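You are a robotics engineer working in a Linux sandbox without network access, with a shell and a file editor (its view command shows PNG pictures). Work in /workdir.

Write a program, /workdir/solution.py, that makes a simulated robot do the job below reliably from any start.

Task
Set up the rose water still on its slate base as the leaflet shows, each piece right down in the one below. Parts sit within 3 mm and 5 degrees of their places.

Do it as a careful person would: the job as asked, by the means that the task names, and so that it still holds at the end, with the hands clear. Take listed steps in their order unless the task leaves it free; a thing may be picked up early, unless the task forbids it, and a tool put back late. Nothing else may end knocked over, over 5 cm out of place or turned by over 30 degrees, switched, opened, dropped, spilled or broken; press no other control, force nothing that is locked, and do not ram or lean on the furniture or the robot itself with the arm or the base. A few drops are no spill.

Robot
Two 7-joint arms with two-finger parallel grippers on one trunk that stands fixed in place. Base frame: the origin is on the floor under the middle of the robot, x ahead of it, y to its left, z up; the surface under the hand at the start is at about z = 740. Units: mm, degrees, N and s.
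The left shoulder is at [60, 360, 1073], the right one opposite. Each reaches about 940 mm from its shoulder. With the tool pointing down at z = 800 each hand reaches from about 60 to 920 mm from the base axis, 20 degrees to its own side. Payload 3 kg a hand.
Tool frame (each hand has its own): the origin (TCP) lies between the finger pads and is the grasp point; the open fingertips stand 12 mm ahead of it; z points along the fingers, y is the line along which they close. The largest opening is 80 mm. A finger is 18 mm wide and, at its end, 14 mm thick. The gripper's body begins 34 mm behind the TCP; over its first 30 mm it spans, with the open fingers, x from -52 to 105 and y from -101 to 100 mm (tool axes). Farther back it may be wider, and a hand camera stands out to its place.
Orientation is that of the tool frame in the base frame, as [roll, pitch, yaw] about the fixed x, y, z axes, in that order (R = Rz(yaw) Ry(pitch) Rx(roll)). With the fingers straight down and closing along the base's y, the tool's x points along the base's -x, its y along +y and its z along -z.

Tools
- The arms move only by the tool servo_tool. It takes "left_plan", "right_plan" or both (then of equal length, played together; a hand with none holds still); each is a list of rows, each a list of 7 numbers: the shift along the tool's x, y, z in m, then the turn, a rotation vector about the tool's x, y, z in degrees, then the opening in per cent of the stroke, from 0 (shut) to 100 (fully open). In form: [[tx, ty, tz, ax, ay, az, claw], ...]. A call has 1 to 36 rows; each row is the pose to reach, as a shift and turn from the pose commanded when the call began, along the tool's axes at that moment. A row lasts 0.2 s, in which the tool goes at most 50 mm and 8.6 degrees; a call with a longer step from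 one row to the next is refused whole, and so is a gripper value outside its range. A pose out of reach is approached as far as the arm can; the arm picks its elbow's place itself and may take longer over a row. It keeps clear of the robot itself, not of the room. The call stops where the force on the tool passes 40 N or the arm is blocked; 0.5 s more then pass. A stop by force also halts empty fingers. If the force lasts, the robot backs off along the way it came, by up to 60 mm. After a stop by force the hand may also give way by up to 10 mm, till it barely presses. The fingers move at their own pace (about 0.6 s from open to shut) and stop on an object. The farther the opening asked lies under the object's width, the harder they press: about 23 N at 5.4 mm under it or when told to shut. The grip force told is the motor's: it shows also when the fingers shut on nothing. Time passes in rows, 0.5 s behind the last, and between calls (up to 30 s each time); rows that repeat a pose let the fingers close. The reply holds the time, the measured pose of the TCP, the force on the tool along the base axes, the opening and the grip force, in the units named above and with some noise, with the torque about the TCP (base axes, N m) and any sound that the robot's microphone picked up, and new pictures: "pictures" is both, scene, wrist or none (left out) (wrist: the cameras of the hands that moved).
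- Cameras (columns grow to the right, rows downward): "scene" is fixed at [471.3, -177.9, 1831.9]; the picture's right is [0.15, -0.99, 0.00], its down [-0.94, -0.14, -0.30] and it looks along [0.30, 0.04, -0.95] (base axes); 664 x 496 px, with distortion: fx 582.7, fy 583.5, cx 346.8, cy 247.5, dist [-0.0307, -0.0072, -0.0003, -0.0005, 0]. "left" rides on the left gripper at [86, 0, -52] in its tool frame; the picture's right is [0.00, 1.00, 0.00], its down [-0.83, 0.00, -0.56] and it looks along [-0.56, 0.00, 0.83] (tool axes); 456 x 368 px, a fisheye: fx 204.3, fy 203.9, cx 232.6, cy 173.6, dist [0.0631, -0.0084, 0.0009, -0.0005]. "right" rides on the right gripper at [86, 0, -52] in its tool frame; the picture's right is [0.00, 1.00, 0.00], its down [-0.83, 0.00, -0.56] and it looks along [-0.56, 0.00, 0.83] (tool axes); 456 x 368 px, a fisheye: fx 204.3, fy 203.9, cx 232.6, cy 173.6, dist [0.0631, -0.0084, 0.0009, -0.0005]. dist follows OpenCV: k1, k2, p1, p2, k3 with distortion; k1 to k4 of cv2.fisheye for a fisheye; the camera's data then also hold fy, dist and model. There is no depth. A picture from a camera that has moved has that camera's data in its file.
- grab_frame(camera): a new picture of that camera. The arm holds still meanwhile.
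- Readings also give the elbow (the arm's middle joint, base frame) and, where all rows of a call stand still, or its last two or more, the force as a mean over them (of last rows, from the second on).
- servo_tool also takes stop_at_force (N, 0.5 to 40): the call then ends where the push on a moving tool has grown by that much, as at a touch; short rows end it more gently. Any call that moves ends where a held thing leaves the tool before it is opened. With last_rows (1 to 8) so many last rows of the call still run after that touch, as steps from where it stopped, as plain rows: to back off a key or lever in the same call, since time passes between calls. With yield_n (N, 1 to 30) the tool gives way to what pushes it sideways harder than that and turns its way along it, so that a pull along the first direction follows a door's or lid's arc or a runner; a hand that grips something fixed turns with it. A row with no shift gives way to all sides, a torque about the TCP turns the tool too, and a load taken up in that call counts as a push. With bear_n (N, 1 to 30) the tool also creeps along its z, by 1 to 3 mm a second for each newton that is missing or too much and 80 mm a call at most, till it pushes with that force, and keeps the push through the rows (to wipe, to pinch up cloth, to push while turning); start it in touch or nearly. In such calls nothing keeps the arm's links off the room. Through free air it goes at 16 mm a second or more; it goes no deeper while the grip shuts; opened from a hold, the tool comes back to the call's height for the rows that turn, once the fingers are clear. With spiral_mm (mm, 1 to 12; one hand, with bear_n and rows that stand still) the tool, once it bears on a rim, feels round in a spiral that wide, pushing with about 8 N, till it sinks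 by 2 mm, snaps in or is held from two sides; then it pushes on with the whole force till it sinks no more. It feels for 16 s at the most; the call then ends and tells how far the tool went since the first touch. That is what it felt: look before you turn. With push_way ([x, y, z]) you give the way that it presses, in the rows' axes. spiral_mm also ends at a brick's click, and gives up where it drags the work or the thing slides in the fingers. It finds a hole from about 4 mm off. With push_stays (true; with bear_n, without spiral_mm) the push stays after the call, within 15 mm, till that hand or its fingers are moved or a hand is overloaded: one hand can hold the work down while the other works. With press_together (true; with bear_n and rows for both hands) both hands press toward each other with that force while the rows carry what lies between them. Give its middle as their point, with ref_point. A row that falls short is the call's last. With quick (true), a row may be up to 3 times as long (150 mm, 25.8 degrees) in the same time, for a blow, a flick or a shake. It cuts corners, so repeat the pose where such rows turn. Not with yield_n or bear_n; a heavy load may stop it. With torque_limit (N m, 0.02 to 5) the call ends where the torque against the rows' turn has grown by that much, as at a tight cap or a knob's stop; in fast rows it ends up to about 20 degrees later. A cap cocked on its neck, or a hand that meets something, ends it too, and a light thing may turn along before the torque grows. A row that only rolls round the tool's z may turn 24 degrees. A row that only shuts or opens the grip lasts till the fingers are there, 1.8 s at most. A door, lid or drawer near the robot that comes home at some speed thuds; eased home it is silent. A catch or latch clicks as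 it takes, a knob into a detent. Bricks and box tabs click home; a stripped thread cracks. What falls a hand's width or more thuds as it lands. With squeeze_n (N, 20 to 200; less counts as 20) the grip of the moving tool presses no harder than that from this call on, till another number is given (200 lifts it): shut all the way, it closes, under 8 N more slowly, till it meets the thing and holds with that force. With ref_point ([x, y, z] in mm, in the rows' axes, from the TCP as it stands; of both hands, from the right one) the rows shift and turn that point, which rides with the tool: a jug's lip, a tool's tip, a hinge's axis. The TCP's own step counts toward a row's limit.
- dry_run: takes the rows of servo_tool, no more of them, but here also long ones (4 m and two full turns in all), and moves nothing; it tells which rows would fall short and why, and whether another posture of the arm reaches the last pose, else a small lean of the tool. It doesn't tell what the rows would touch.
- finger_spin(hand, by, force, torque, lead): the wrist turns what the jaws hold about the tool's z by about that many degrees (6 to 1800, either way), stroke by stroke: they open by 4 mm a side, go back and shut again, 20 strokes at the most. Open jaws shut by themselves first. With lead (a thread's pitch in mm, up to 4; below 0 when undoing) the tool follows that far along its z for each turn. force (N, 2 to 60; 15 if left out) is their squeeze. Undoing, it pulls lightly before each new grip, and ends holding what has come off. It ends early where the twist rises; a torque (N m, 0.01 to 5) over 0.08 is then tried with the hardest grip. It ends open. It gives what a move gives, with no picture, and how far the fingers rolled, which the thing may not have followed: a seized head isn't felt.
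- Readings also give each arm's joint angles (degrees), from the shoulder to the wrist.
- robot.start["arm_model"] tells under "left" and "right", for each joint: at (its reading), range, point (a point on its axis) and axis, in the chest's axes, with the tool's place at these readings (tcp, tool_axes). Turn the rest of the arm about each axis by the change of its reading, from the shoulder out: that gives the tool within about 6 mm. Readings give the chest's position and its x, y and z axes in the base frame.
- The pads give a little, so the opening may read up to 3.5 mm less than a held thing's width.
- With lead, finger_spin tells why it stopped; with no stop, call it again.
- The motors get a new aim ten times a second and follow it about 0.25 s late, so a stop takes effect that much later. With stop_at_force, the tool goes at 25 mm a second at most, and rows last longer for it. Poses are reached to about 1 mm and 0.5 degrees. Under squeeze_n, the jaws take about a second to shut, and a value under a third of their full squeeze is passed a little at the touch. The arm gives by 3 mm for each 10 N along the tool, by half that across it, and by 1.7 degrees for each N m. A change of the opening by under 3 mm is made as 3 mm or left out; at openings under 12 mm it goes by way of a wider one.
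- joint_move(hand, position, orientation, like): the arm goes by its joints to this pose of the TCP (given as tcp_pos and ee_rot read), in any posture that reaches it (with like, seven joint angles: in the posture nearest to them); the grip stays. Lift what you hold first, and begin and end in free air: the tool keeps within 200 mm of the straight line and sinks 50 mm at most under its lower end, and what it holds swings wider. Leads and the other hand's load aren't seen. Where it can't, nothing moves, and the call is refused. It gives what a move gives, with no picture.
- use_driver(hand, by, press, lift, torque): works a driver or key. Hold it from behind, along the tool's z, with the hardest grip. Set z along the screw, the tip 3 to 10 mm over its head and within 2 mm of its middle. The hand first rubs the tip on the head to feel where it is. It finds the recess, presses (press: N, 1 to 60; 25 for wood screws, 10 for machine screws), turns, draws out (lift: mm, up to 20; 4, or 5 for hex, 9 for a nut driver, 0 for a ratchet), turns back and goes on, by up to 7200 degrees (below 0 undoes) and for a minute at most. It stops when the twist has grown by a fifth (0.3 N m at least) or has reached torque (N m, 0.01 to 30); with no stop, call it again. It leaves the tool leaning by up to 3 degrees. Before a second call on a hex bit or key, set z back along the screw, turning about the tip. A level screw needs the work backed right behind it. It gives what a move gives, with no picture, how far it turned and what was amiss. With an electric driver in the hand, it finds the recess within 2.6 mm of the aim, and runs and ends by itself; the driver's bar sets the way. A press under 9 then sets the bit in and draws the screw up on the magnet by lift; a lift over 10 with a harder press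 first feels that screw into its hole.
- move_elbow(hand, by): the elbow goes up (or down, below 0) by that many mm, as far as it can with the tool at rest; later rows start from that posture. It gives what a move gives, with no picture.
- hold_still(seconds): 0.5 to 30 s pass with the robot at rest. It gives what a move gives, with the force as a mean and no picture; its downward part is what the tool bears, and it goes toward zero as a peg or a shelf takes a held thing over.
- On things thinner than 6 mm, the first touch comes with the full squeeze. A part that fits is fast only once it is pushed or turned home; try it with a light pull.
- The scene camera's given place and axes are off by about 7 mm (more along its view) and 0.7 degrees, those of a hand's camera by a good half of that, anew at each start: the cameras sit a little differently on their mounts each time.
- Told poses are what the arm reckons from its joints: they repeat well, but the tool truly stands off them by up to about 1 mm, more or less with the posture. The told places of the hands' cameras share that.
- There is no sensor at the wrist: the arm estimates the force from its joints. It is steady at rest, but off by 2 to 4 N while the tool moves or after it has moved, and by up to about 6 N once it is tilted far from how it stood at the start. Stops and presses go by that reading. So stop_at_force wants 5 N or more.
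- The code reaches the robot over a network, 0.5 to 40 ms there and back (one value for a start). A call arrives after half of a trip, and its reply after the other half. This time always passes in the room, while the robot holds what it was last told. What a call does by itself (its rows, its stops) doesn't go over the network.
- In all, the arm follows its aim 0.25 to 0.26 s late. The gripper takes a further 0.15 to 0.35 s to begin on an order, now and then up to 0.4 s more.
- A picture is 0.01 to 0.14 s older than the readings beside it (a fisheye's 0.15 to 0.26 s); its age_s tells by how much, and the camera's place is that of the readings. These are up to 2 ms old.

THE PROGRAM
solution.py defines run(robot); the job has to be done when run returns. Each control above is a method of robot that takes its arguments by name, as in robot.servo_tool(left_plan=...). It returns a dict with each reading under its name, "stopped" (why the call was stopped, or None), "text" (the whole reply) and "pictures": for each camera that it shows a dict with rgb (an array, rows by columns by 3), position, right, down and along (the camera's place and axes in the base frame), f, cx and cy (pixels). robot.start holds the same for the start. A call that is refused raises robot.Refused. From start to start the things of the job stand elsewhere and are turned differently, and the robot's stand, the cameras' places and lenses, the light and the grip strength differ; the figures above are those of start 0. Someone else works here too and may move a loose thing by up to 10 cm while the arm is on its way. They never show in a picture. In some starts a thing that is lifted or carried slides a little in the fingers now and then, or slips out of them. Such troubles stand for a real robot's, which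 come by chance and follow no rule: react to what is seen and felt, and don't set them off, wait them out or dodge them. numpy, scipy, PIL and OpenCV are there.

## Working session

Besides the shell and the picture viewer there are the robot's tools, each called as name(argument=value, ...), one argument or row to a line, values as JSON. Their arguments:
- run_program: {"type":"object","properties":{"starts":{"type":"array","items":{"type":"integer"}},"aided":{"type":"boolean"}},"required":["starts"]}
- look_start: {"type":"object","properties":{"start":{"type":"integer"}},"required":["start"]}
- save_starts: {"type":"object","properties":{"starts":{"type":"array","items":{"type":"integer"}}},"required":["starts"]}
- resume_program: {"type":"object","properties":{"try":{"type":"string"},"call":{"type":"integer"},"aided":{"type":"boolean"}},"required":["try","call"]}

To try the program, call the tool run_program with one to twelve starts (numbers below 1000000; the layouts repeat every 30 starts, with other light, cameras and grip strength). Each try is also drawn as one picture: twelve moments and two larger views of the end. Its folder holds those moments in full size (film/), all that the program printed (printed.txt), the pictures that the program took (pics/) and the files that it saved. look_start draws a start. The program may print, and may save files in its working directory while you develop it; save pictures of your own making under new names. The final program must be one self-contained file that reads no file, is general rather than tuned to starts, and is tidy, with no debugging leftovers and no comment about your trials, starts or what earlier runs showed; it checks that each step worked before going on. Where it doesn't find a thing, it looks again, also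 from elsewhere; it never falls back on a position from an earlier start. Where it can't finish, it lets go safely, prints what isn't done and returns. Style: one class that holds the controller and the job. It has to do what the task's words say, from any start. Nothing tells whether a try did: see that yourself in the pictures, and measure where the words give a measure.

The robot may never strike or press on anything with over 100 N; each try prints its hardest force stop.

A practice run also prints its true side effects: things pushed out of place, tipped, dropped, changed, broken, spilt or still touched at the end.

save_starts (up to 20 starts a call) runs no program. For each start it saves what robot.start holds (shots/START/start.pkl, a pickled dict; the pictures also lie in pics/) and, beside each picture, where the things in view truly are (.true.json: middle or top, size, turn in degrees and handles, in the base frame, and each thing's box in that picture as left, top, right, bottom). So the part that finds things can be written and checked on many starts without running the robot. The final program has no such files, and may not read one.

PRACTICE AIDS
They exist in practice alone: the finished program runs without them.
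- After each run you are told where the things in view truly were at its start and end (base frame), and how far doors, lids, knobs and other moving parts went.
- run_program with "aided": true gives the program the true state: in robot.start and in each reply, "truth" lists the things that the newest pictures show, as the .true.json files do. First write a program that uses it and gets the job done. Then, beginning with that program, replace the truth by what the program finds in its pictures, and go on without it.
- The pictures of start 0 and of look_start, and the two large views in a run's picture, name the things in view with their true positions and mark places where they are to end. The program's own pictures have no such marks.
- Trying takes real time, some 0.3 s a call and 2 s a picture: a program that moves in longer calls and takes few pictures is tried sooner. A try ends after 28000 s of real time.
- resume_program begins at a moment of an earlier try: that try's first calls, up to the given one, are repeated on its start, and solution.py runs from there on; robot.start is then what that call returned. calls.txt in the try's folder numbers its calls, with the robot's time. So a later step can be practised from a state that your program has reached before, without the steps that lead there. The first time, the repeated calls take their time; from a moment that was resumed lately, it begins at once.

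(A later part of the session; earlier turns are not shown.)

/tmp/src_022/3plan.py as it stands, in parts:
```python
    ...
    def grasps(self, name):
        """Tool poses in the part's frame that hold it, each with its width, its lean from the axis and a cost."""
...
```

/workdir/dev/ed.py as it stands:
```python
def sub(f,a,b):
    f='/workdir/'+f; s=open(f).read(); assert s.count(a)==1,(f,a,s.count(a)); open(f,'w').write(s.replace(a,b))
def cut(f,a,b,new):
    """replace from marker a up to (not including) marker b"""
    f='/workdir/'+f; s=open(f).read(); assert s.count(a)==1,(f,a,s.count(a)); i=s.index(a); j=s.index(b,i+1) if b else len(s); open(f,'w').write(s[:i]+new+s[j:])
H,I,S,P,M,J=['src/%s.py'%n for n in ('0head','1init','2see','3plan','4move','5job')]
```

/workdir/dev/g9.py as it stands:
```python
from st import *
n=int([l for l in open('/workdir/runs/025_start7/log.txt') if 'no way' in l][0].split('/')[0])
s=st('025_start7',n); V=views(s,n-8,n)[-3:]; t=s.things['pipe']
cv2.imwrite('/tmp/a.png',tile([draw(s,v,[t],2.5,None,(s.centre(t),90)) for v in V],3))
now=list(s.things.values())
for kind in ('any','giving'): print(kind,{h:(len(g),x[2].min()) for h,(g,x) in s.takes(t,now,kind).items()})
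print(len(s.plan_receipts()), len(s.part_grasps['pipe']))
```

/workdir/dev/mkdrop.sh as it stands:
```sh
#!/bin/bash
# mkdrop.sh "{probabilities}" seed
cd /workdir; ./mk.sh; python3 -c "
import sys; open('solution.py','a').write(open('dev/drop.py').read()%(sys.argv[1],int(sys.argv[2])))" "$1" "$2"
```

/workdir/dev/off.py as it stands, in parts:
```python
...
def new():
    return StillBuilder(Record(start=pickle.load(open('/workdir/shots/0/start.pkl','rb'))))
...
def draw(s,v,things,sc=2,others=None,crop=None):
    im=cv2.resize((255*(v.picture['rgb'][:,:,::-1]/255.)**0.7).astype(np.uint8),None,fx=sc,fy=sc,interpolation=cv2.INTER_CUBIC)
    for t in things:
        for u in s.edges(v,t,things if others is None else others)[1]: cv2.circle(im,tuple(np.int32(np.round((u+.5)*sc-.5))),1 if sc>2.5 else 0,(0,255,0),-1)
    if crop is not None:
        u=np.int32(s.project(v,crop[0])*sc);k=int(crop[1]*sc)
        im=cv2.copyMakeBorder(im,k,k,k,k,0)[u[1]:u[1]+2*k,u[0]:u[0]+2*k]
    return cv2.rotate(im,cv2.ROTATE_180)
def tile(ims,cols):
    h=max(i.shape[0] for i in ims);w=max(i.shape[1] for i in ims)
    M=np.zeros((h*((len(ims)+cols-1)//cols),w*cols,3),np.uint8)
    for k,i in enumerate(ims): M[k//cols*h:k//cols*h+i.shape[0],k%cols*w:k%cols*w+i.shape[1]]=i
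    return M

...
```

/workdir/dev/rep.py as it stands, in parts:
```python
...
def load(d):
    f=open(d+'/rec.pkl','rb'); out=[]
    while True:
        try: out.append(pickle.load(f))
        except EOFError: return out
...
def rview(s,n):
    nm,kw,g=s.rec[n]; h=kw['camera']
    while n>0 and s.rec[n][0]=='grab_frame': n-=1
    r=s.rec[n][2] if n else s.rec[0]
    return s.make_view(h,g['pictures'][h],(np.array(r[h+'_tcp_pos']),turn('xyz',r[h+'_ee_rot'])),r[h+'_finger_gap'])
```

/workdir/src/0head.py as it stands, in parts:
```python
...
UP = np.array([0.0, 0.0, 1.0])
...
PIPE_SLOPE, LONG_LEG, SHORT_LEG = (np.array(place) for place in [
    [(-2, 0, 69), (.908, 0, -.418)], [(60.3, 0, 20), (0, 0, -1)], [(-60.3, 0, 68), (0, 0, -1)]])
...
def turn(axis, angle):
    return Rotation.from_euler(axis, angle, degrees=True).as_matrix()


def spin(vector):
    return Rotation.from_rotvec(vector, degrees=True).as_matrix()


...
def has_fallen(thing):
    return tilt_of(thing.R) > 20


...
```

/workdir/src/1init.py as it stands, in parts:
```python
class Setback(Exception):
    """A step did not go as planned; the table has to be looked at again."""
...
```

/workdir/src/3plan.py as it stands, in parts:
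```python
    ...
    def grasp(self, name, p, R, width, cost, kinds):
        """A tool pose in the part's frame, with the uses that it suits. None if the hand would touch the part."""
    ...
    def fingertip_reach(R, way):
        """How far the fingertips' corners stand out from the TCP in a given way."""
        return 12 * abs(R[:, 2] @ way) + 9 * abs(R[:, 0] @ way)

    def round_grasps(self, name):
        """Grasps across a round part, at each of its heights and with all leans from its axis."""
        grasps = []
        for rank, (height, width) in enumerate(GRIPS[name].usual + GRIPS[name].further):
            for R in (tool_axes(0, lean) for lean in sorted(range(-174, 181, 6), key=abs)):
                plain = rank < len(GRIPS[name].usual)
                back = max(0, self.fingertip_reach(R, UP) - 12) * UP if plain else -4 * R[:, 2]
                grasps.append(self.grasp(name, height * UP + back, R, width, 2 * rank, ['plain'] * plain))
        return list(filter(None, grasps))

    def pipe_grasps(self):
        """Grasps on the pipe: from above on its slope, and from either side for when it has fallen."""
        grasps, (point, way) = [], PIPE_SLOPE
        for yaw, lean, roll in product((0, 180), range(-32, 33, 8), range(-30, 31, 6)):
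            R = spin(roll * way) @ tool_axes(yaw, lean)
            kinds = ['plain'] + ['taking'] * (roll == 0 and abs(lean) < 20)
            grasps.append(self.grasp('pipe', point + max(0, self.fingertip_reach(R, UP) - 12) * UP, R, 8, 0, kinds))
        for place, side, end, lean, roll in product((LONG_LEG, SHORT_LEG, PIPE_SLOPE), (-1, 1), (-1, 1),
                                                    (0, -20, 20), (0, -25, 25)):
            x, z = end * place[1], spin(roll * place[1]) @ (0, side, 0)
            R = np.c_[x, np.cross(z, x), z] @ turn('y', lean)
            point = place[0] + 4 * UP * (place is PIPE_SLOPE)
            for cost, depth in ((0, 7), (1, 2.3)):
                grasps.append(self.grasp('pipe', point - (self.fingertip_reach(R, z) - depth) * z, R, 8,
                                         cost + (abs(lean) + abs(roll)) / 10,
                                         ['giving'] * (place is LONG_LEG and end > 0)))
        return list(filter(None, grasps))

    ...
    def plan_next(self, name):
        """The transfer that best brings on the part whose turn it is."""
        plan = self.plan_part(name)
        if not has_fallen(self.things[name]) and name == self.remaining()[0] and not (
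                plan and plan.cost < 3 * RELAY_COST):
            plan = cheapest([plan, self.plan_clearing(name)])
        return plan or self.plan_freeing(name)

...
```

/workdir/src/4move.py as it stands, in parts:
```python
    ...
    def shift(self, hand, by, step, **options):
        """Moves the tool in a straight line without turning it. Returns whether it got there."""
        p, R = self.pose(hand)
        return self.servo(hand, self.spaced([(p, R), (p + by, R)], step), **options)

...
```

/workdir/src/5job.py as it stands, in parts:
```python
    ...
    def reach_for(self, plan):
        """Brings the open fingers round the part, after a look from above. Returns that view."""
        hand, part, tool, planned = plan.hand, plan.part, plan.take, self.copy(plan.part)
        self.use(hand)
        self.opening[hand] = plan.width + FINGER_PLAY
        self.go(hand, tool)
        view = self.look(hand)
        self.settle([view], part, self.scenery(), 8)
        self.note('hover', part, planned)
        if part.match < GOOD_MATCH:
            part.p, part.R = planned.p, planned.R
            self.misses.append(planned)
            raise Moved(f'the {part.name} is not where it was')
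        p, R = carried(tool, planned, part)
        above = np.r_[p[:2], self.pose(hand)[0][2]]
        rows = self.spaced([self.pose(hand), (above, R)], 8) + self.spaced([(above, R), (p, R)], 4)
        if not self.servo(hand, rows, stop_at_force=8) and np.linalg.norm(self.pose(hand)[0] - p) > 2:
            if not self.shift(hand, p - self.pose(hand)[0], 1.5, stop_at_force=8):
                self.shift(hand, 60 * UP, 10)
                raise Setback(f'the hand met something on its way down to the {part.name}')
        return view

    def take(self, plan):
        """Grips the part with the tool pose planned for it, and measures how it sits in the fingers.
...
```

View /tmp/a.png

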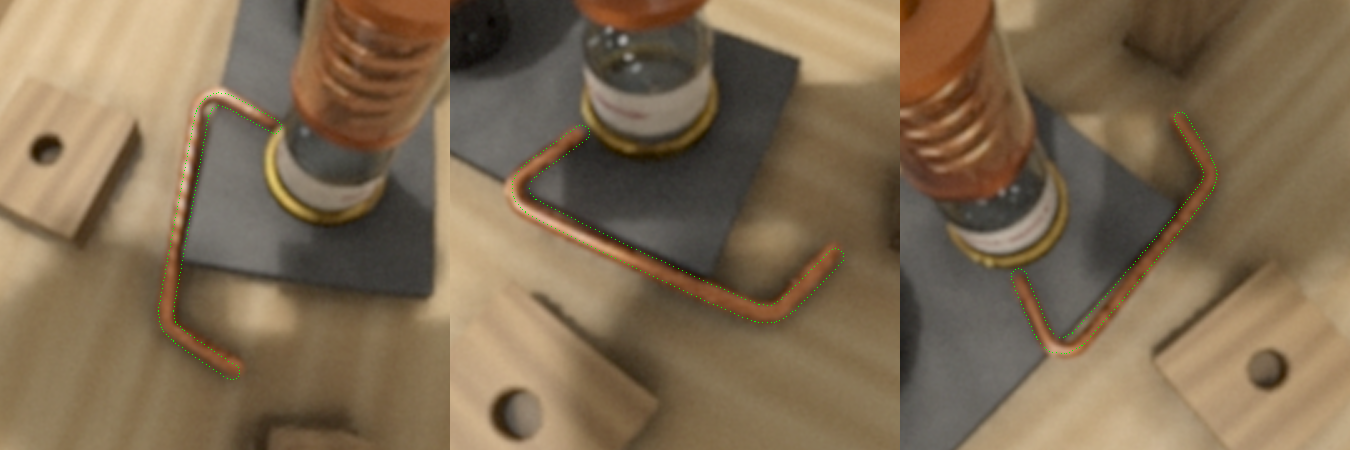

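```bash
cd /workdir/dev; cat > e_.py <<'E'
from ed import *
cut(P,"        for place, side, end, lean, roll in product((LONG_LEG","        return list(filter(None, grasps))\n\n    @staticmethod\n    def eased","""        places = [LONG_LEG, SHORT_LEG] + [(point + 4 * UP + offset * way, way) for offset in (-38, -18, 0, 22, 44)]
        for place, side, end, lean, roll in product(places, (-1, 1), (-1, 1), (0, -20, 20), (0, -25, 25)):
            x, z = end * place[1], spin(roll * place[1]) @ (0, side, 0)
            R = np.c_[x, np.cross(z, x), z] @ turn('y', lean)
            for cost, depth in ((0, 6), (1, 1)):
                grasps.append(self.grasp('pipe', place[0] - (self.fingertip_reach(R, z) - depth) * z, R, 8,
                                         cost + (abs(lean) + abs(roll)) / 10,
                                         ['giving'] * (place is LONG_LEG and end > 0)))
""")
sub(J,"""                raise Setback(f'the hand met something on its way down to the {part.name}')
""","""                raise Setback(f'the hand met something on its way down to the {part.name}')
        if part.name == 'pipe' and has_fallen(part) and self.shift(hand, -5 * UP, 1, stop_at_force=5) is False:
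            self.shift(hand, UP, 1)
""".replace("if part.name == 'pipe' and has_fallen(part) and self.shift(hand, -5 * UP, 1, stop_at_force=5) is False:","if part.name == 'pipe' and has_fallen(part) and not self.shift(hand, -5 * UP, 1, stop_at_force=5):"))
E
python3 e_.py; cat >> g9.py <<'E'
t0=time.time(); p=s.plan_next('pipe'); print(time.time()-t0, p and (p.hand,p.cost,p.part.name,p.take[0],p.target and p.target.p))
E
python3 g9.py; cd ..;  dev/mkdrop.sh "{'pipe':1}" 2
```

```text
any {}
giving {}
29 588
7.913433790206909 None
1954 solution.py
```

run_program(
  starts=[0,1,2,4,6,7,8,10],
  aided=true,
)

```text
start 0: the program ran to its end; ended at 966 s after 448 calls; force stops 0; side effects: none; picture: runs/026_start0/film.png
truly, at the start (base frame, mm): slate base middle [863.0, -39.0, 754.0], turned -170.0 degrees; tea light middle [636.0, -148.0, 748.0], turned -158.0 degrees; stove sleeve middle [747.0, 160.0, 762.0], turned 144.0 degrees; copper boiler middle [627.0, 76.0, 786.0], turned 87.0 degrees; petal column middle [639.0, 222.0, 768.0], turned 140.0 degrees; onion head middle [842.0, 280.0, 770.0], turned 29.0 degrees; rose water bottle middle [614.0, -402.0, 782.0], turned -39.0 degrees; coil cooler middle [719.0, -178.0, 792.0], turned -118.0 degrees; swan neck pipe middle [780.0, -368.0, 802.0], turned -96.0 degrees; cooler block middle [630.0, -285.0, 753.0], turned -90.0 degrees; name plate middle [660.0, 400.0, 765.0], turned -90.0 degrees; plate block middle [660.0, 400.0, 750.0], turned -90.0 degrees; pipe rest middle [780.0, -368.0, 777.0], turned -96.0 degrees; rose head middle [651.0, 506.0, 788.0], turned -50.0 degrees
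truly, at the end (base frame, mm): slate base middle [827.0, -32.0, 754.0], turned 179.0 degrees; stove sleeve middle [882.0, -33.0, 778.0], turned 92.0 degrees; copper boiler middle [882.0, -33.0, 839.0], turned 77.0 degrees; petal column middle [882.0, -33.0, 903.0], turned 116.0 degrees; onion head middle [881.0, -34.0, 951.0], turned 4.0 degrees; rose water bottle middle [762.0, -31.0, 798.0], turned -40.0 degrees; coil cooler middle [762.0, -31.0, 877.0], turned -118.0 degrees; swan neck pipe middle [822.0, -33.0, 966.0], turned 179.0 degrees; rose head middle [651.0, 506.0, 788.0], turned -50.0 degrees; cooler block middle [630.0, -285.0, 753.0], turned -90.0 degrees; rose block middle [650.0, 505.0, 755.0], turned -90.0 degrees; name plate middle [660.0, 400.0, 765.0], turned -90.0 degrees; plate block middle [660.0, 400.0, 750.0], turned -90.0 degrees
Setback: the tea light was gone when the fingers came down.
Setback: the stove sleeve slipped out of the fingers.
Setback: test drop of the pipe at [ 726. -225.  776.].
Setback: the right hand found no way.
Setback: the right hand found no way.
remaining []

start 1: the program ran to its end; ended at 441 s after 255 calls; force stops 0; side effects: none; picture: runs/026_start1/film.png
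truly, at the start (base frame, mm): slate base middle [756.0, -1.0, 754.0], turned -84.0 degrees; tea light middle [869.0, 221.0, 748.0], turned -127.0 degrees; stove sleeve middle [660.0, 222.0, 762.0], turned 35.0 degrees; copper boiler middle [666.0, 370.0, 786.0], turned -20.0 degrees; petal column middle [773.0, 247.0, 768.0], turned -163.0 degrees; onion head middle [815.0, 383.0, 770.0], turned -60.0 degrees; rose water bottle middle [914.0, -143.0, 782.0], turned -170.0 degrees; coil cooler middle [603.0, -321.0, 792.0], turned -154.0 degrees; swan neck pipe middle [744.0, -235.0, 802.0], turned -87.0 degrees; cooler block middle [630.0, -185.0, 753.0], turned -90.0 degrees; pipe rest middle [744.0, -235.0, 777.0], turned -87.0 degrees; name plate middle [660.0, 500.0, 765.0], turned -90.0 degrees; plate block middle [660.0, 500.0, 750.0], turned -90.0 degrees; rose head middle [651.0, 606.0, 788.0], turned -50.0 degrees; glass dome middle [800.0, 555.0, 822.0], turned -90.0 degrees
truly, at the end (base frame, mm): slate base middle [756.0, -1.0, 754.0], turned -84.0 degrees; stove sleeve middle [751.0, 53.0, 778.0], turned 32.0 degrees; copper boiler middle [750.0, 53.0, 839.0], turned -20.0 degrees; petal column middle [750.0, 53.0, 903.0], turned -163.0 degrees; onion head middle [749.0, 53.0, 951.0], turned -60.0 degrees; rose water bottle middle [764.0, -66.0, 798.0], turned -146.0 degrees; coil cooler middle [764.0, -66.0, 877.0], turned -154.0 degrees; swan neck pipe middle [757.0, -6.0, 966.0], turned -82.0 degrees; name plate middle [660.0, 500.0, 765.0], turned -90.0 degrees; plate block middle [660.0, 500.0, 750.0], turned -90.0 degrees; rose block middle [650.0, 605.0, 755.0], turned -90.0 degrees; cooler block middle [630.0, -185.0, 753.0], turned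 -90.0 degrees
Setback: the stove sleeve was gone when the fingers came down.
Setback: test drop of the pipe at [ 733. -219.  786.].
remaining []

start 2: the program ran to its end; ended at 458 s after 264 calls; force stops 0; side effects: none; picture: runs/026_start2/film.png
truly, at the start (base frame, mm): slate base middle [780.0, 50.0, 754.0], turned -80.0 degrees; tea light middle [611.0, 99.0, 748.0], turned 102.0 degrees; stove sleeve middle [632.0, 180.0, 762.0], turned 136.0 degrees; copper boiler middle [661.0, 370.0, 786.0], turned 132.0 degrees; petal column middle [802.0, 274.0, 768.0], turned 165.0 degrees; onion head middle [907.0, 307.0, 770.0], turned 162.0 degrees; rose water bottle middle [640.0, 15.0, 782.0], turned -112.0 degrees; coil cooler middle [653.0, -163.0, 802.0], turned -129.0 degrees; swan neck pipe middle [768.0, -192.0, 802.0], turned -96.0 degrees; cooler block middle [653.0, -163.0, 753.0], turned -129.0 degrees; pipe rest middle [768.0, -192.0, 777.0], turned -96.0 degrees; name plate middle [660.0, 550.0, 765.0], turned -90.0 degrees; plate block middle [660.0, 550.0, 750.0], turned -90.0 degrees; glass dome middle [800.0, 605.0, 822.0], turned -90.0 degrees; rose head middle [651.0, 656.0, 788.0], turned -50.0 degrees
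truly, at the end (base frame, mm): slate base middle [780.0, 50.0, 754.0], turned -80.0 degrees; stove sleeve middle [771.0, 105.0, 778.0], turned 136.0 degrees; copper boiler middle [770.0, 105.0, 839.0], turned 131.0 degrees; petal column middle [770.0, 105.0, 903.0], turned 164.0 degrees; onion head middle [770.0, 105.0, 951.0], turned 162.0 degrees; rose water bottle middle [790.0, -14.0, 798.0], turned -113.0 degrees; coil cooler middle [790.0, -14.0, 877.0], turned -105.0 degrees; swan neck pipe middle [780.0, 46.0, 966.0], turned -81.0 degrees; name plate middle [660.0, 550.0, 765.0], turned -90.0 degrees; plate block middle [660.0, 550.0, 750.0], turned -90.0 degrees; rose block middle [650.0, 655.0, 755.0], turned -90.0 degrees; cooler block middle [653.0, -163.0, 753.0], turned -129.0 degrees
Setback: the onion head slipped out of the fingers.
Setback: test drop of the pipe at [ 732. -144.  785.].
remaining []

start 4: the program ran to its end; ended at 503 s after 265 calls; force stops 0; side effects: none; picture: runs/026_start4/film.png
truly, at the start (base frame, mm): slate base middle [727.0, 127.0, 754.0], turned -96.0 degrees; tea light middle [877.0, 199.0, 748.0], turned 24.0 degrees; stove sleeve middle [591.0, 233.0, 762.0], turned -45.0 degrees; copper boiler middle [603.0, 345.0, 786.0], turned 79.0 degrees; petal column middle [909.0, 301.0, 768.0], turned 93.0 degrees; onion head middle [777.0, 318.0, 770.0], turned 104.0 degrees; rose water bottle middle [590.0, 41.0, 782.0], turned -25.0 degrees; coil cooler middle [601.0, 135.0, 792.0], turned 3.0 degrees; swan neck pipe middle [776.0, -137.0, 802.0], turned -109.0 degrees; cooler block middle [630.0, -85.0, 753.0], turned -90.0 degrees; pipe rest middle [776.0, -137.0, 777.0], turned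 -109.0 degrees; name plate middle [660.0, 600.0, 765.0], turned -90.0 degrees; plate block middle [660.0, 600.0, 750.0], turned -90.0 degrees
truly, at the end (base frame, mm): slate base middle [727.0, 127.0, 754.0], turned -96.0 degrees; stove sleeve middle [733.0, 182.0, 778.0], turned -9.0 degrees; copper boiler middle [733.0, 181.0, 839.0], turned 78.0 degrees; petal column middle [733.0, 182.0, 903.0], turned 112.0 degrees; onion head middle [733.0, 183.0, 951.0], turned 105.0 degrees; rose water bottle middle [721.0, 63.0, 798.0], turned -25.0 degrees; coil cooler middle [721.0, 64.0, 877.0], turned -34.0 degrees; swan neck pipe middle [728.0, 123.0, 966.0], turned -95.0 degrees; rose head middle [651.0, 706.0, 788.0], turned -50.0 degrees; name plate middle [660.0, 600.0, 765.0], turned -90.0 degrees; plate block middle [660.0, 600.0, 750.0], turned -90.0 degrees; rose block middle [650.0, 705.0, 755.0], turned -90.0 degrees
Setback: the petal column was gone when the fingers came down.
Setback: test drop of the pipe at [ 762. -123.  786.].
remaining []

start 6: the program ran to its end; ended at 1227 s after 594 calls; force stops 0; side effects: none; picture: runs/026_start6/film.png
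truly, at the start (base frame, mm): slate base middle [736.0, -104.0, 754.0], turned -92.0 degrees; tea light middle [853.0, -94.0, 748.0], turned 100.0 degrees; stove sleeve middle [613.0, -32.0, 762.0], turned -113.0 degrees; copper boiler middle [729.0, 137.0, 786.0], turned -1.0 degrees; petal column middle [846.0, 108.0, 768.0], turned -69.0 degrees; onion head middle [807.0, 281.0, 770.0], turned 36.0 degrees; rose water bottle middle [592.0, -194.0, 782.0], turned 100.0 degrees; coil cooler middle [847.0, -281.0, 792.0], turned 173.0 degrees; swan neck pipe middle [757.0, -364.0, 802.0], turned -88.0 degrees; cooler block middle [630.0, -285.0, 753.0], turned -90.0 degrees; pipe rest middle [757.0, -363.0, 777.0], turned -88.0 degrees; name plate middle [660.0, 400.0, 765.0], turned -90.0 degrees; plate block middle [660.0, 400.0, 750.0], turned -90.0 degrees; glass dome middle [800.0, 455.0, 822.0], turned -90.0 degrees; rose head middle [651.0, 506.0, 788.0], turned -50.0 degrees
truly, at the end (base frame, mm): slate base middle [736.0, -104.0, 754.0], turned -92.0 degrees; stove sleeve middle [739.0, -49.0, 778.0], turned -113.0 degrees; copper boiler middle [739.0, -50.0, 839.0], turned -1.0 degrees; petal column middle [740.0, -50.0, 903.0], turned -69.0 degrees; onion head middle [740.0, -49.0, 951.0], turned 37.0 degrees; rose water bottle middle [734.0, -169.0, 798.0], turned 100.0 degrees; coil cooler middle [733.0, -170.0, 877.0], turned 172.0 degrees; swan neck pipe middle [737.0, -110.0, 966.0], turned -93.0 degrees; rose head middle [651.0, 506.0, 788.0], turned -50.0 degrees; cooler block middle [631.0, -283.0, 753.0], turned -91.0 degrees; rose block middle [650.0, 505.0, 755.0], turned -90.0 degrees; name plate middle [660.0, 400.0, 765.0], turned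 -90.0 degrees; plate block middle [660.0, 400.0, 750.0], turned -90.0 degrees; pipe rest middle [757.0, -363.0, 777.0], turned -88.0 degrees
Setback: test drop of the pipe at [ 656. -241.  847.].
Setback: the hand met something on its way down to the pipe.
Setback: the hand met something on its way down to the pipe.
Setback: the hand met something on its way down to the pipe.
Setback: the hand met something on its way down to the pipe.
Setback: the hand met something on its way down to the pipe.
Setback: the hand met something on its way down to the pipe.
Setback: the hand met something on its way down to the pipe.
Setback: the hand met something on its way down to the pipe.
Setback: the hand met something on its way down to the pipe.
Setback: the hand met something on its way down to the pipe.
remaining []

start 7: the program ran to its end; ended at 429 s after 242 calls; force stops 0; side effects: none; picture: runs/026_start7/film.png
truly, at the start (base frame, mm): slate base middle [764.0, 93.0, 754.0], turned -87.0 degrees; tea light middle [599.0, 122.0, 748.0], turned 83.0 degrees; stove sleeve middle [609.0, 214.0, 762.0], turned -29.0 degrees; copper boiler middle [677.0, 348.0, 786.0], turned -138.0 degrees; petal column middle [914.0, 206.0, 768.0], turned 118.0 degrees; onion head middle [834.0, 339.0, 770.0], turned -81.0 degrees; rose water bottle middle [648.0, -158.0, 782.0], turned -24.0 degrees; coil cooler middle [619.0, 1.0, 802.0], turned -99.0 degrees; swan neck pipe middle [791.0, -180.0, 802.0], turned -83.0 degrees; pipe rest middle [791.0, -179.0, 777.0], turned -83.0 degrees; cooler block middle [619.0, 1.0, 753.0], turned -99.0 degrees; name plate middle [660.0, 600.0, 765.0], turned -90.0 degrees; plate block middle [660.0, 600.0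, 750.0], turned -90.0 degrees; leaflet middle [1048.0, -114.0, 873.0], turned -77.0 degrees
truly, at the end (base frame, mm): slate base middle [764.0, 93.0, 754.0], turned -87.0 degrees; stove sleeve middle [762.0, 148.0, 778.0], turned -29.0 degrees; copper boiler middle [762.0, 147.0, 839.0], turned -138.0 degrees; petal column middle [763.0, 148.0, 903.0], turned 118.0 degrees; onion head middle [763.0, 148.0, 951.0], turned -79.0 degrees; rose water bottle middle [767.0, 29.0, 798.0], turned -24.0 degrees; coil cooler middle [767.0, 29.0, 877.0], turned -98.0 degrees; swan neck pipe middle [766.0, 88.0, 966.0], turned -88.0 degrees; rose head middle [651.0, 706.0, 788.0], turned -50.0 degrees; name plate middle [660.0, 600.0, 765.0], turned -90.0 degrees; plate block middle [660.0, 600.0, 750.0], turned -90.0 degrees; rose block middle [650.0, 705.0, 755.0], turned -90.0 degrees
Setback: test drop of the pipe at [640. -23. 786.].
remaining []

start 8: the program ran to its end; ended at 1241 s after 651 calls; force stops 0; side effects: none; picture: runs/026_start8/film.png
truly, at the start (base frame, mm): slate base middle [768.0, -15.0, 754.0], turned -88.0 degrees; tea light middle [735.0, 225.0, 748.0], turned 61.0 degrees; stove sleeve middle [617.0, 143.0, 762.0], turned -54.0 degrees; copper boiler middle [617.0, 283.0, 786.0], turned -126.0 degrees; petal column middle [908.0, 110.0, 768.0], turned -52.0 degrees; onion head middle [780.0, 395.0, 770.0], turned 141.0 degrees; rose water bottle middle [600.0, 31.0, 782.0], turned 101.0 degrees; coil cooler middle [638.0, -163.0, 802.0], turned -95.0 degrees; swan neck pipe middle [749.0, -240.0, 802.0], turned -81.0 degrees; cooler block middle [638.0, -163.0, 753.0], turned -95.0 degrees; pipe rest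 middle [749.0, -239.0, 777.0], turned -81.0 degrees; name plate middle [660.0, 500.0, 765.0], turned -90.0 degrees; plate block middle [660.0, 500.0, 750.0], turned -90.0 degrees; rose head middle [651.0, 606.0, 788.0], turned -50.0 degrees; glass dome middle [800.0, 555.0, 822.0], turned -90.0 degrees
truly, at the end (base frame, mm): slate base middle [768.0, -15.0, 754.0], turned -88.0 degrees; stove sleeve middle [766.0, 41.0, 778.0], turned -86.0 degrees; copper boiler middle [767.0, 41.0, 839.0], turned -126.0 degrees; petal column middle [767.0, 41.0, 903.0], turned -39.0 degrees; onion head middle [766.0, 42.0, 951.0], turned 141.0 degrees; rose water bottle middle [771.0, -79.0, 798.0], turned 89.0 degrees; coil cooler middle [772.0, -79.0, 877.0], turned -95.0 degrees; swan neck pipe middle [734.0, -177.0, 799.0], turned -81.0 degrees; rose head middle [651.0, 606.0, 788.0], turned -50.0 degrees; name plate middle [660.0, 500.0, 765.0], turned -90.0 degrees; plate block middle [660.0, 500.0, 750.0], turned -90.0 degrees; rose block middle [650.0, 605.0, 755.0], turned -90.0 degrees; cooler block middle [638.0, -163.0, 753.0], turned -95.0 degrees
Setback: the hand met something on its way down to the tea light.
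Setback: the stove sleeve slipped out of the fingers.
Setback: test drop of the pipe at [ 733. -193.  801.].
Setback: no way was found to move the pipe.
Setback: no way was found to move the pipe.
Setback: no way was found to move the pipe.
Setback: not found: pipe.
Setback: not found: pipe.
Setback: not found: pipe.
Setback: no way was found to move the pipe.
Setback: not found: pipe.
Setback: not found: pipe.
Setback: not found: pipe.
Setback: not found: pipe.
remaining ['pipe']

start 10: the program ran to its end; ended at 456 s after 255 calls; force stops 0; side effects: none; picture: runs/026_start10/film.png
truly, at the start (base frame, mm): slate base middle [769.0, 60.0, 754.0], turned 178.0 degrees; tea light middle [590.0, -77.0, 748.0], turned -118.0 degrees; stove sleeve middle [585.0, 111.0, 762.0], turned -149.0 degrees; copper boiler middle [584.0, 243.0, 786.0], turned 3.0 degrees; petal column middle [720.0, 267.0, 768.0], turned 12.0 degrees; onion head middle [623.0, 341.0, 770.0], turned 81.0 degrees; rose water bottle middle [828.0, -102.0, 782.0], turned -100.0 degrees; coil cooler middle [658.0, -186.0, 802.0], turned -78.0 degrees; swan neck pipe middle [755.0, -245.0, 802.0], turned -91.0 degrees; cooler block middle [658.0, -186.0, 753.0], turned -78.0 degrees; pipe rest middle [755.0, -245.0, 777.0], turned -91.0 degrees; name plate middle [660.0, 500.0, 765.0], turned -90.0 degrees; plate block middle [660.0, 500.0, 750.0], turned -90.0 degrees; rose head middle [651.0, 606.0, 788.0], turned -50.0 degrees; glass dome middle [800.0, 555.0, 822.0], turned -90.0 degrees
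truly, at the end (base frame, mm): slate base middle [769.0, 60.0, 754.0], turned 178.0 degrees; stove sleeve middle [824.0, 57.0, 778.0], turned -125.0 degrees; copper boiler middle [824.0, 58.0, 839.0], turned 3.0 degrees; petal column middle [824.0, 58.0, 903.0], turned -1.0 degrees; onion head middle [824.0, 58.0, 951.0], turned 68.0 degrees; rose water bottle middle [705.0, 63.0, 798.0], turned -89.0 degrees; coil cooler middle [704.0, 63.0, 877.0], turned -78.0 degrees; swan neck pipe middle [764.0, 61.0, 966.0], turned 177.0 degrees; rose head middle [651.0, 606.0, 788.0], turned -50.0 degrees; name plate middle [660.0, 500.0, 765.0], turned -90.0 degrees; plate block middle [660.0, 500.0, 750.0], turned -90.0 degrees; rose block middle [650.0, 605.0, 755.0], turned -90.0 degrees; cooler block middle [658.0, -185.0, 753.0], turned -78.0 degrees
Setback: test drop of the pipe at [720. -33. 851.].
remaining []
```

```bash
cd /workdir; for k in 0 6 8; do echo == $k; awk '/test drop/{f=1} f' runs/026_start$k/log.txt | grep -v ' there \| watch \| seat \|rose\| close ' | cut -c1-130 | head -22; done; for r in 026_start8 024_start5; do grep -B3 -A12 'met something' runs/$r/log.txt | grep -v ' there ' | head -8 | cut -c1-130; done
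```

```text
== 0
258/92  536s !! test drop of the pipe at [ 726. -225.  776.]
263/93  545s !! truth swan neck pipe [745.0, -237.0, 744.0] tilt 90
286/103  580s pipe   fallen [768.0 -282.1 744.0] m0.74 axis [-26.5 50.8 -0.2]
286/103  580s pipe   plan   [768.0 -282.1 744.0] right lean -0 cost 27.8 yaw 52->85 [622.7 115.3 743.8]
288/104  597s pipe   hover  d[1.1 1.2 0.0] r[0.0 0.0 0.2] m0.71 n232
291/105  606s pipe   low    d[0.1 0.1 0.0] r[0.0 0.0 0.0] m0.62 n138
293/106  608s pipe   grip   d[-0.3 0.2 0.0] r[-0.0 -0.0 -0.0] m0.62 n100 at[768.7 -280.7 744.1] gap 80.0 6.6 F 0 23
299/106  625s pipe   plan   [622.7 115.3 743.8] left lean -20 cost 20.3 yaw -210->-54 
304/107  644s pipe   hover  d[2.0 2.5 -0.0] r[-0.0 -0.0 -0.1] m0.64 n236
308/108  655s pipe   low    d[-0.2 -0.1 0.0] r[0.0 0.0 -0.2] m0.61 n72
310/109  656s pipe   grip   d[-0.2 -0.4 -0.1] r[-0.0 0.0 -0.0] m0.39 n22 at[624.5 117.4 743.7] gap 7.0 21.8 F 23 0
313/109  667s !! the right hand found no way
346/120  736s pipe   fallen [625.6 117.6 743.8] m0.76 axis [-49.8 28.3 -0.0]
346/120  736s pipe   plan   [625.6 117.6 743.8] left lean -20 cost 21.9 yaw -210->-53 
350/121  755s pipe   hover  d[1.5 1.6 -0.0] r[-0.0 -0.0 0.4] m0.70 n236
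354/122  765s pipe   low    d[0.1 -0.8 0.0] r[0.0 0.0 -0.5] m0.58 n73
356/123  766s pipe   grip   d[0.2 0.3 -0.1] r[-0.0 0.0 -0.0] m0.35 n22 at[627.3 119.6 743.8] gap 7.0 79.6 F 23 0
359/123  778s !! the right hand found no way
399/137  858s pipe   fallen [626.2 120.0 743.8] m0.77 axis [-49.7 28.5 0.0]
399/137  858s pipe   plan   [626.2 120.0 743.8] left lean -20 cost 24.6 yaw -210->-123 
403/138  875s pipe   hover  d[0.6 1.4 -0.0] r[-0.0 -0.0 0.1] m0.65 n236
407/139  885s pipe   low    d[0.2 -0.1 0.0] r[0.0 0.0 -0.1] m0.56 n72
== 6
177/66  310s !! test drop of the pipe at [ 656. -241.  847.]
181/67  317s !! truth swan neck pipe [623.0, -261.0, 762.0] tilt 68
205/77  353s pipe   fallen [655.7 -294.1 742.0] m0.71 axis [-36.0 38.3 22.7]
205/77  353s pipe   plan   [655.7 -294.1 742.0] right lean -20 cost 29.9 yaw -40->31 [642.7 184.7 743.8]
207/78  366s pipe   hover  d[-0.4 -0.1 0.0] r[0.0 -0.0 -0.8] m0.82 n233
210/78  376s !! the hand met something on its way down to the pipe
236/89  418s pipe   fallen [649.2 -243.1 717.9] m0.58 axis [-33.7 -11.0 45.0]
236/89  418s pipe   plan   [649.2 -243.1 717.9] right lean -36 cost 31.7 yaw 7->31 [642.7 184.7 743.8]
238/90  431s pipe   hover  d[0.1 -0.6 0.0] r[-0.0 0.0 -0.6] m0.75 n194
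241/90  442s !! the hand met something on its way down to the pipe
267/101  484s pipe   fallen [645.9 -291.0 732.4] m0.72 axis [-39.0 29.2 30.1]
267/101  484s pipe   plan   [645.9 -291.0 732.4] right lean 21 cost 29.9 yaw 151->211 [642.7 184.7 743.8]
270/102  502s pipe   hover  d[1.5 -1.1 0.0] r[0.0 0.0 0.9] m0.68 n234
273/102  513s !! the hand met something on its way down to the pipe
301/113  558s pipe   fallen [643.8 -293.0 728.7] m0.70 axis [-38.8 26.7 32.6]
301/113  558s pipe   plan   [643.8 -293.0 728.7] right lean -23 cost 37.7 yaw -26->31 [642.7 184.7 743.8]
303/114  573s pipe   hover  d[1.2 0.1 0.0] r[0.0 -0.0 -0.1] m0.87 n233
306/114  583s !! the hand met something on its way down to the pipe
331/125  623s pipe   fallen [644.1 -291.5 726.7] m0.73 axis [-38.9 23.9 34.6]
331/125  623s pipe   plan   [644.1 -291.5 726.7] right lean 23 cost 38.7 yaw 156->211 [642.7 184.7 743.8]
334/126  644s pipe   hover  d[0.3 -0.8 -0.0] r[-0.0 -0.0 0.3] m0.73 n234
337/126  655s !! the hand met something on its way down to the pipe
== 8
233/85  410s !! test drop of the pipe at [ 733. -193.  801.]
237/86  418s !! truth swan neck pipe [734.0, -177.0, 799.0] tilt 25
260/96  451s pipe   fallen [738.1 -199.2 752.1] m0.67 axis [-4.2 24.7 51.5]
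260/96  451s !! no way was found to move the pipe
286/107  521s pipe   fallen [738.1 -198.9 752.3] m0.56 axis [-4.4 24.9 51.4]
286/107  521s !! no way was found to move the pipe
322/121  611s pipe   fallen [738.1 -198.4 753.8] m0.48 axis [-4.6 24.5 51.6]
322/121  611s !! no way was found to move the pipe
357/135  699s !! not found: pipe
415/155  802s !! not found: pipe
451/169  866s !! not found: pipe
485/183  927s pipe   fallen [748.2 -228.4 752.2] m0.48 axis [-8.9 21.4 52.4]
485/183  927s !! no way was found to move the pipe
531/200 1028s !! not found: pipe
569/214 1096s !! not found: pipe
604/228 1157s !! not found: pipe
649/245 1233s !! not found: pipe
cpu 304 {'left': [-1.78, -2.56, 1.02, -0.42, 0.19, 0.1], 'right': [3.11, -0.84, -10.23, -0.39, 0.02, -0.13]}
 42/18   73s petal  load   d[1.5 -0.4 0.2] r[-0.1 -0.2 0.0] m0.70 n282
 46/18   82s tea li plan   [736.3 227.2 740.0] left lean -0 cost 0.7 yaw 12->12 
 48/19   86s tea li hover  d[-0.2 -1.7 0.0] r[0.0 -0.0 0.0] m0.79 n82
 51/19   96s !! the hand met something on its way down to the tea light
 72/27  122s petal  found  [840.5 199.5 740.0] m0.71 axis [-0.0 0.0 57.3]
 63/25  127s tea li placed d[-0.2 0.6 -0.3] r[-0.2 -0.0 0.0] m0.94 n59 at[675.7 136.7 755.7]
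 63/25  127s stove  plan   [601.4 315.4 740.0] left lean 0 cost 0.0 yaw 12->12 
 65/26  131s stove  hover  d[0.2 -0.8 0.0] r[0.0 -0.0 0.0] m0.78 n235
 68/26  140s !! the hand met something on its way down to the stove sleeve
--
673/254 1035s pipe   fallen [709.4 147.1 812.8] m0.53 axis [-47.4 -24.9 -20.3]
673/254 1035s pipe   plan   [709.4 147.1 812.8] right lean -57 cost 28.4 yaw 196->123 
678/255 1057s pipe   hover  d[-1.1 -5.5 -0.0] r[0.0 0.0 -0.8] m0.62 n34
```

```bash
cd /workdir/dev; grep -A14 'met something' ../runs/026_start8/log.txt | head -14 | cut -c1-110; cat > g10.py <<'E'
from rep import *
s=new(); s.rec=load('/workdir/runs/026_start6')
for a in (207,238,270,303):
  for n in range(a+1,a+3):
    nm,kw,r=s.rec[n]; R=turn('xyz',r['right_ee_rot']); print(n,r['right_tcp_pos'],'z',R[:,2],'y',R[:,1],r['right_contact_force'],str(r['stopped'])[:30])
ims=[draw(s,rview(s,n),[],1.4) for n in (207,238,270,303)]
cv2.imwrite('/tmp/a.png',tile(ims,2))
E
python3 g10.py
```

```text
 51/19   96s !! the hand met something on its way down to the tea light
 72/27  122s slate  there  d[0.2 -1.7 -0.0] r[-0.0 0.0 0.3] m0.83 n635
 72/27  122s boiler there  d[-0.4 -1.5 0.0] r[-0.0 -0.0 -0.0] m0.68 n477
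 72/27  122s coil c there  d[0.1 0.1 -0.0] r[0.0 0.0 0.0] m0.65 n657
 72/27  122s onion  there  d[-0.2 -1.8 0.0] r[-0.0 -0.0 -0.0] m0.64 n565
 72/27  122s rose   there  d[-0.7 -3.4 -0.0] r[0.0 0.0 0.0] m0.37 n72
 72/27  122s pipe   there  d[0.3 0.5 0.0] r[0.0 0.0 -0.2] m0.60 n575
 72/27  122s stove  there  d[-0.3 -2.0 0.0] r[-0.0 -0.0 0.0] m0.70 n676
 72/27  122s tea li there  d[-4.9 2.3 0.0] r[0.0 -0.0 0.0] m0.12 n251
 72/27  122s bottle there  d[0.8 -2.5 -0.0] r[-0.0 -0.0 -0.0] m0.69 n484
 72/27  122s glass  there  d[-0.1 -2.2 0.0] r[-0.0 0.0 -0.0] m0.61 n676
 72/27  122s cooler there  d[-0.6 -0.5 -0.0] r[-0.0 0.0 0.2] m0.60 n233
 72/27  122s petal  found  [840.5 199.5 740.0] m0.71 axis [-0.0 0.0 57.3]
 72/27  122s tea li found  [711.6 269.5 740.0] m0.73 axis [0.0 0.0 57.3]
208 [615.0, -325.1, 786.6] z [-0.27 -0.2  -0.94] y [ 0.59  0.74 -0.33] [-1.2, 0.7, 0.1] stopped in row 32 (right hand)
209 [615.2, -324.9, 786.6] z [-0.27 -0.2  -0.94] y [ 0.59  0.74 -0.33] [0.0, 1.0, 1.7] stopped in row 4 (right hand):
239 [618.4, -316.1, 783.7] z [-0.56  0.21 -0.8 ] y [0.02 0.97 0.24] [-2.3, 1.2, 1.2] stopped in row 32 (right hand)
240 [619.1, -316.3, 777.9] z [-0.56  0.21 -0.8 ] y [0.02 0.97 0.24] [-0.2, 2.2, 2.5] stopped in row 8 (right hand):
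271 [616.8, -335.3, 786.5] z [-0.32 -0.14 -0.94] y [-0.42 -0.86  0.28] [-1.5, 0.2, 2.8] stopped in row 32 (right hand)
272 [616.8, -335.2, 786.4] z [-0.32 -0.14 -0.94] y [-0.42 -0.86  0.28] [0.0, 0.0, 1.3] stopped in row 4 (right hand):
304 [616.9, -336.7, 786.8] z [-0.36 -0.14 -0.92] y [ 0.37  0.89 -0.28] [-2.0, 0.3, 1.2] stopped in row 33 (right hand)
305 [617.0, -336.3, 786.7] z [-0.36 -0.14 -0.92] y [ 0.37  0.89 -0.28] [-0.4, 1.3, 1.7] stopped in row 4 (right hand):
```

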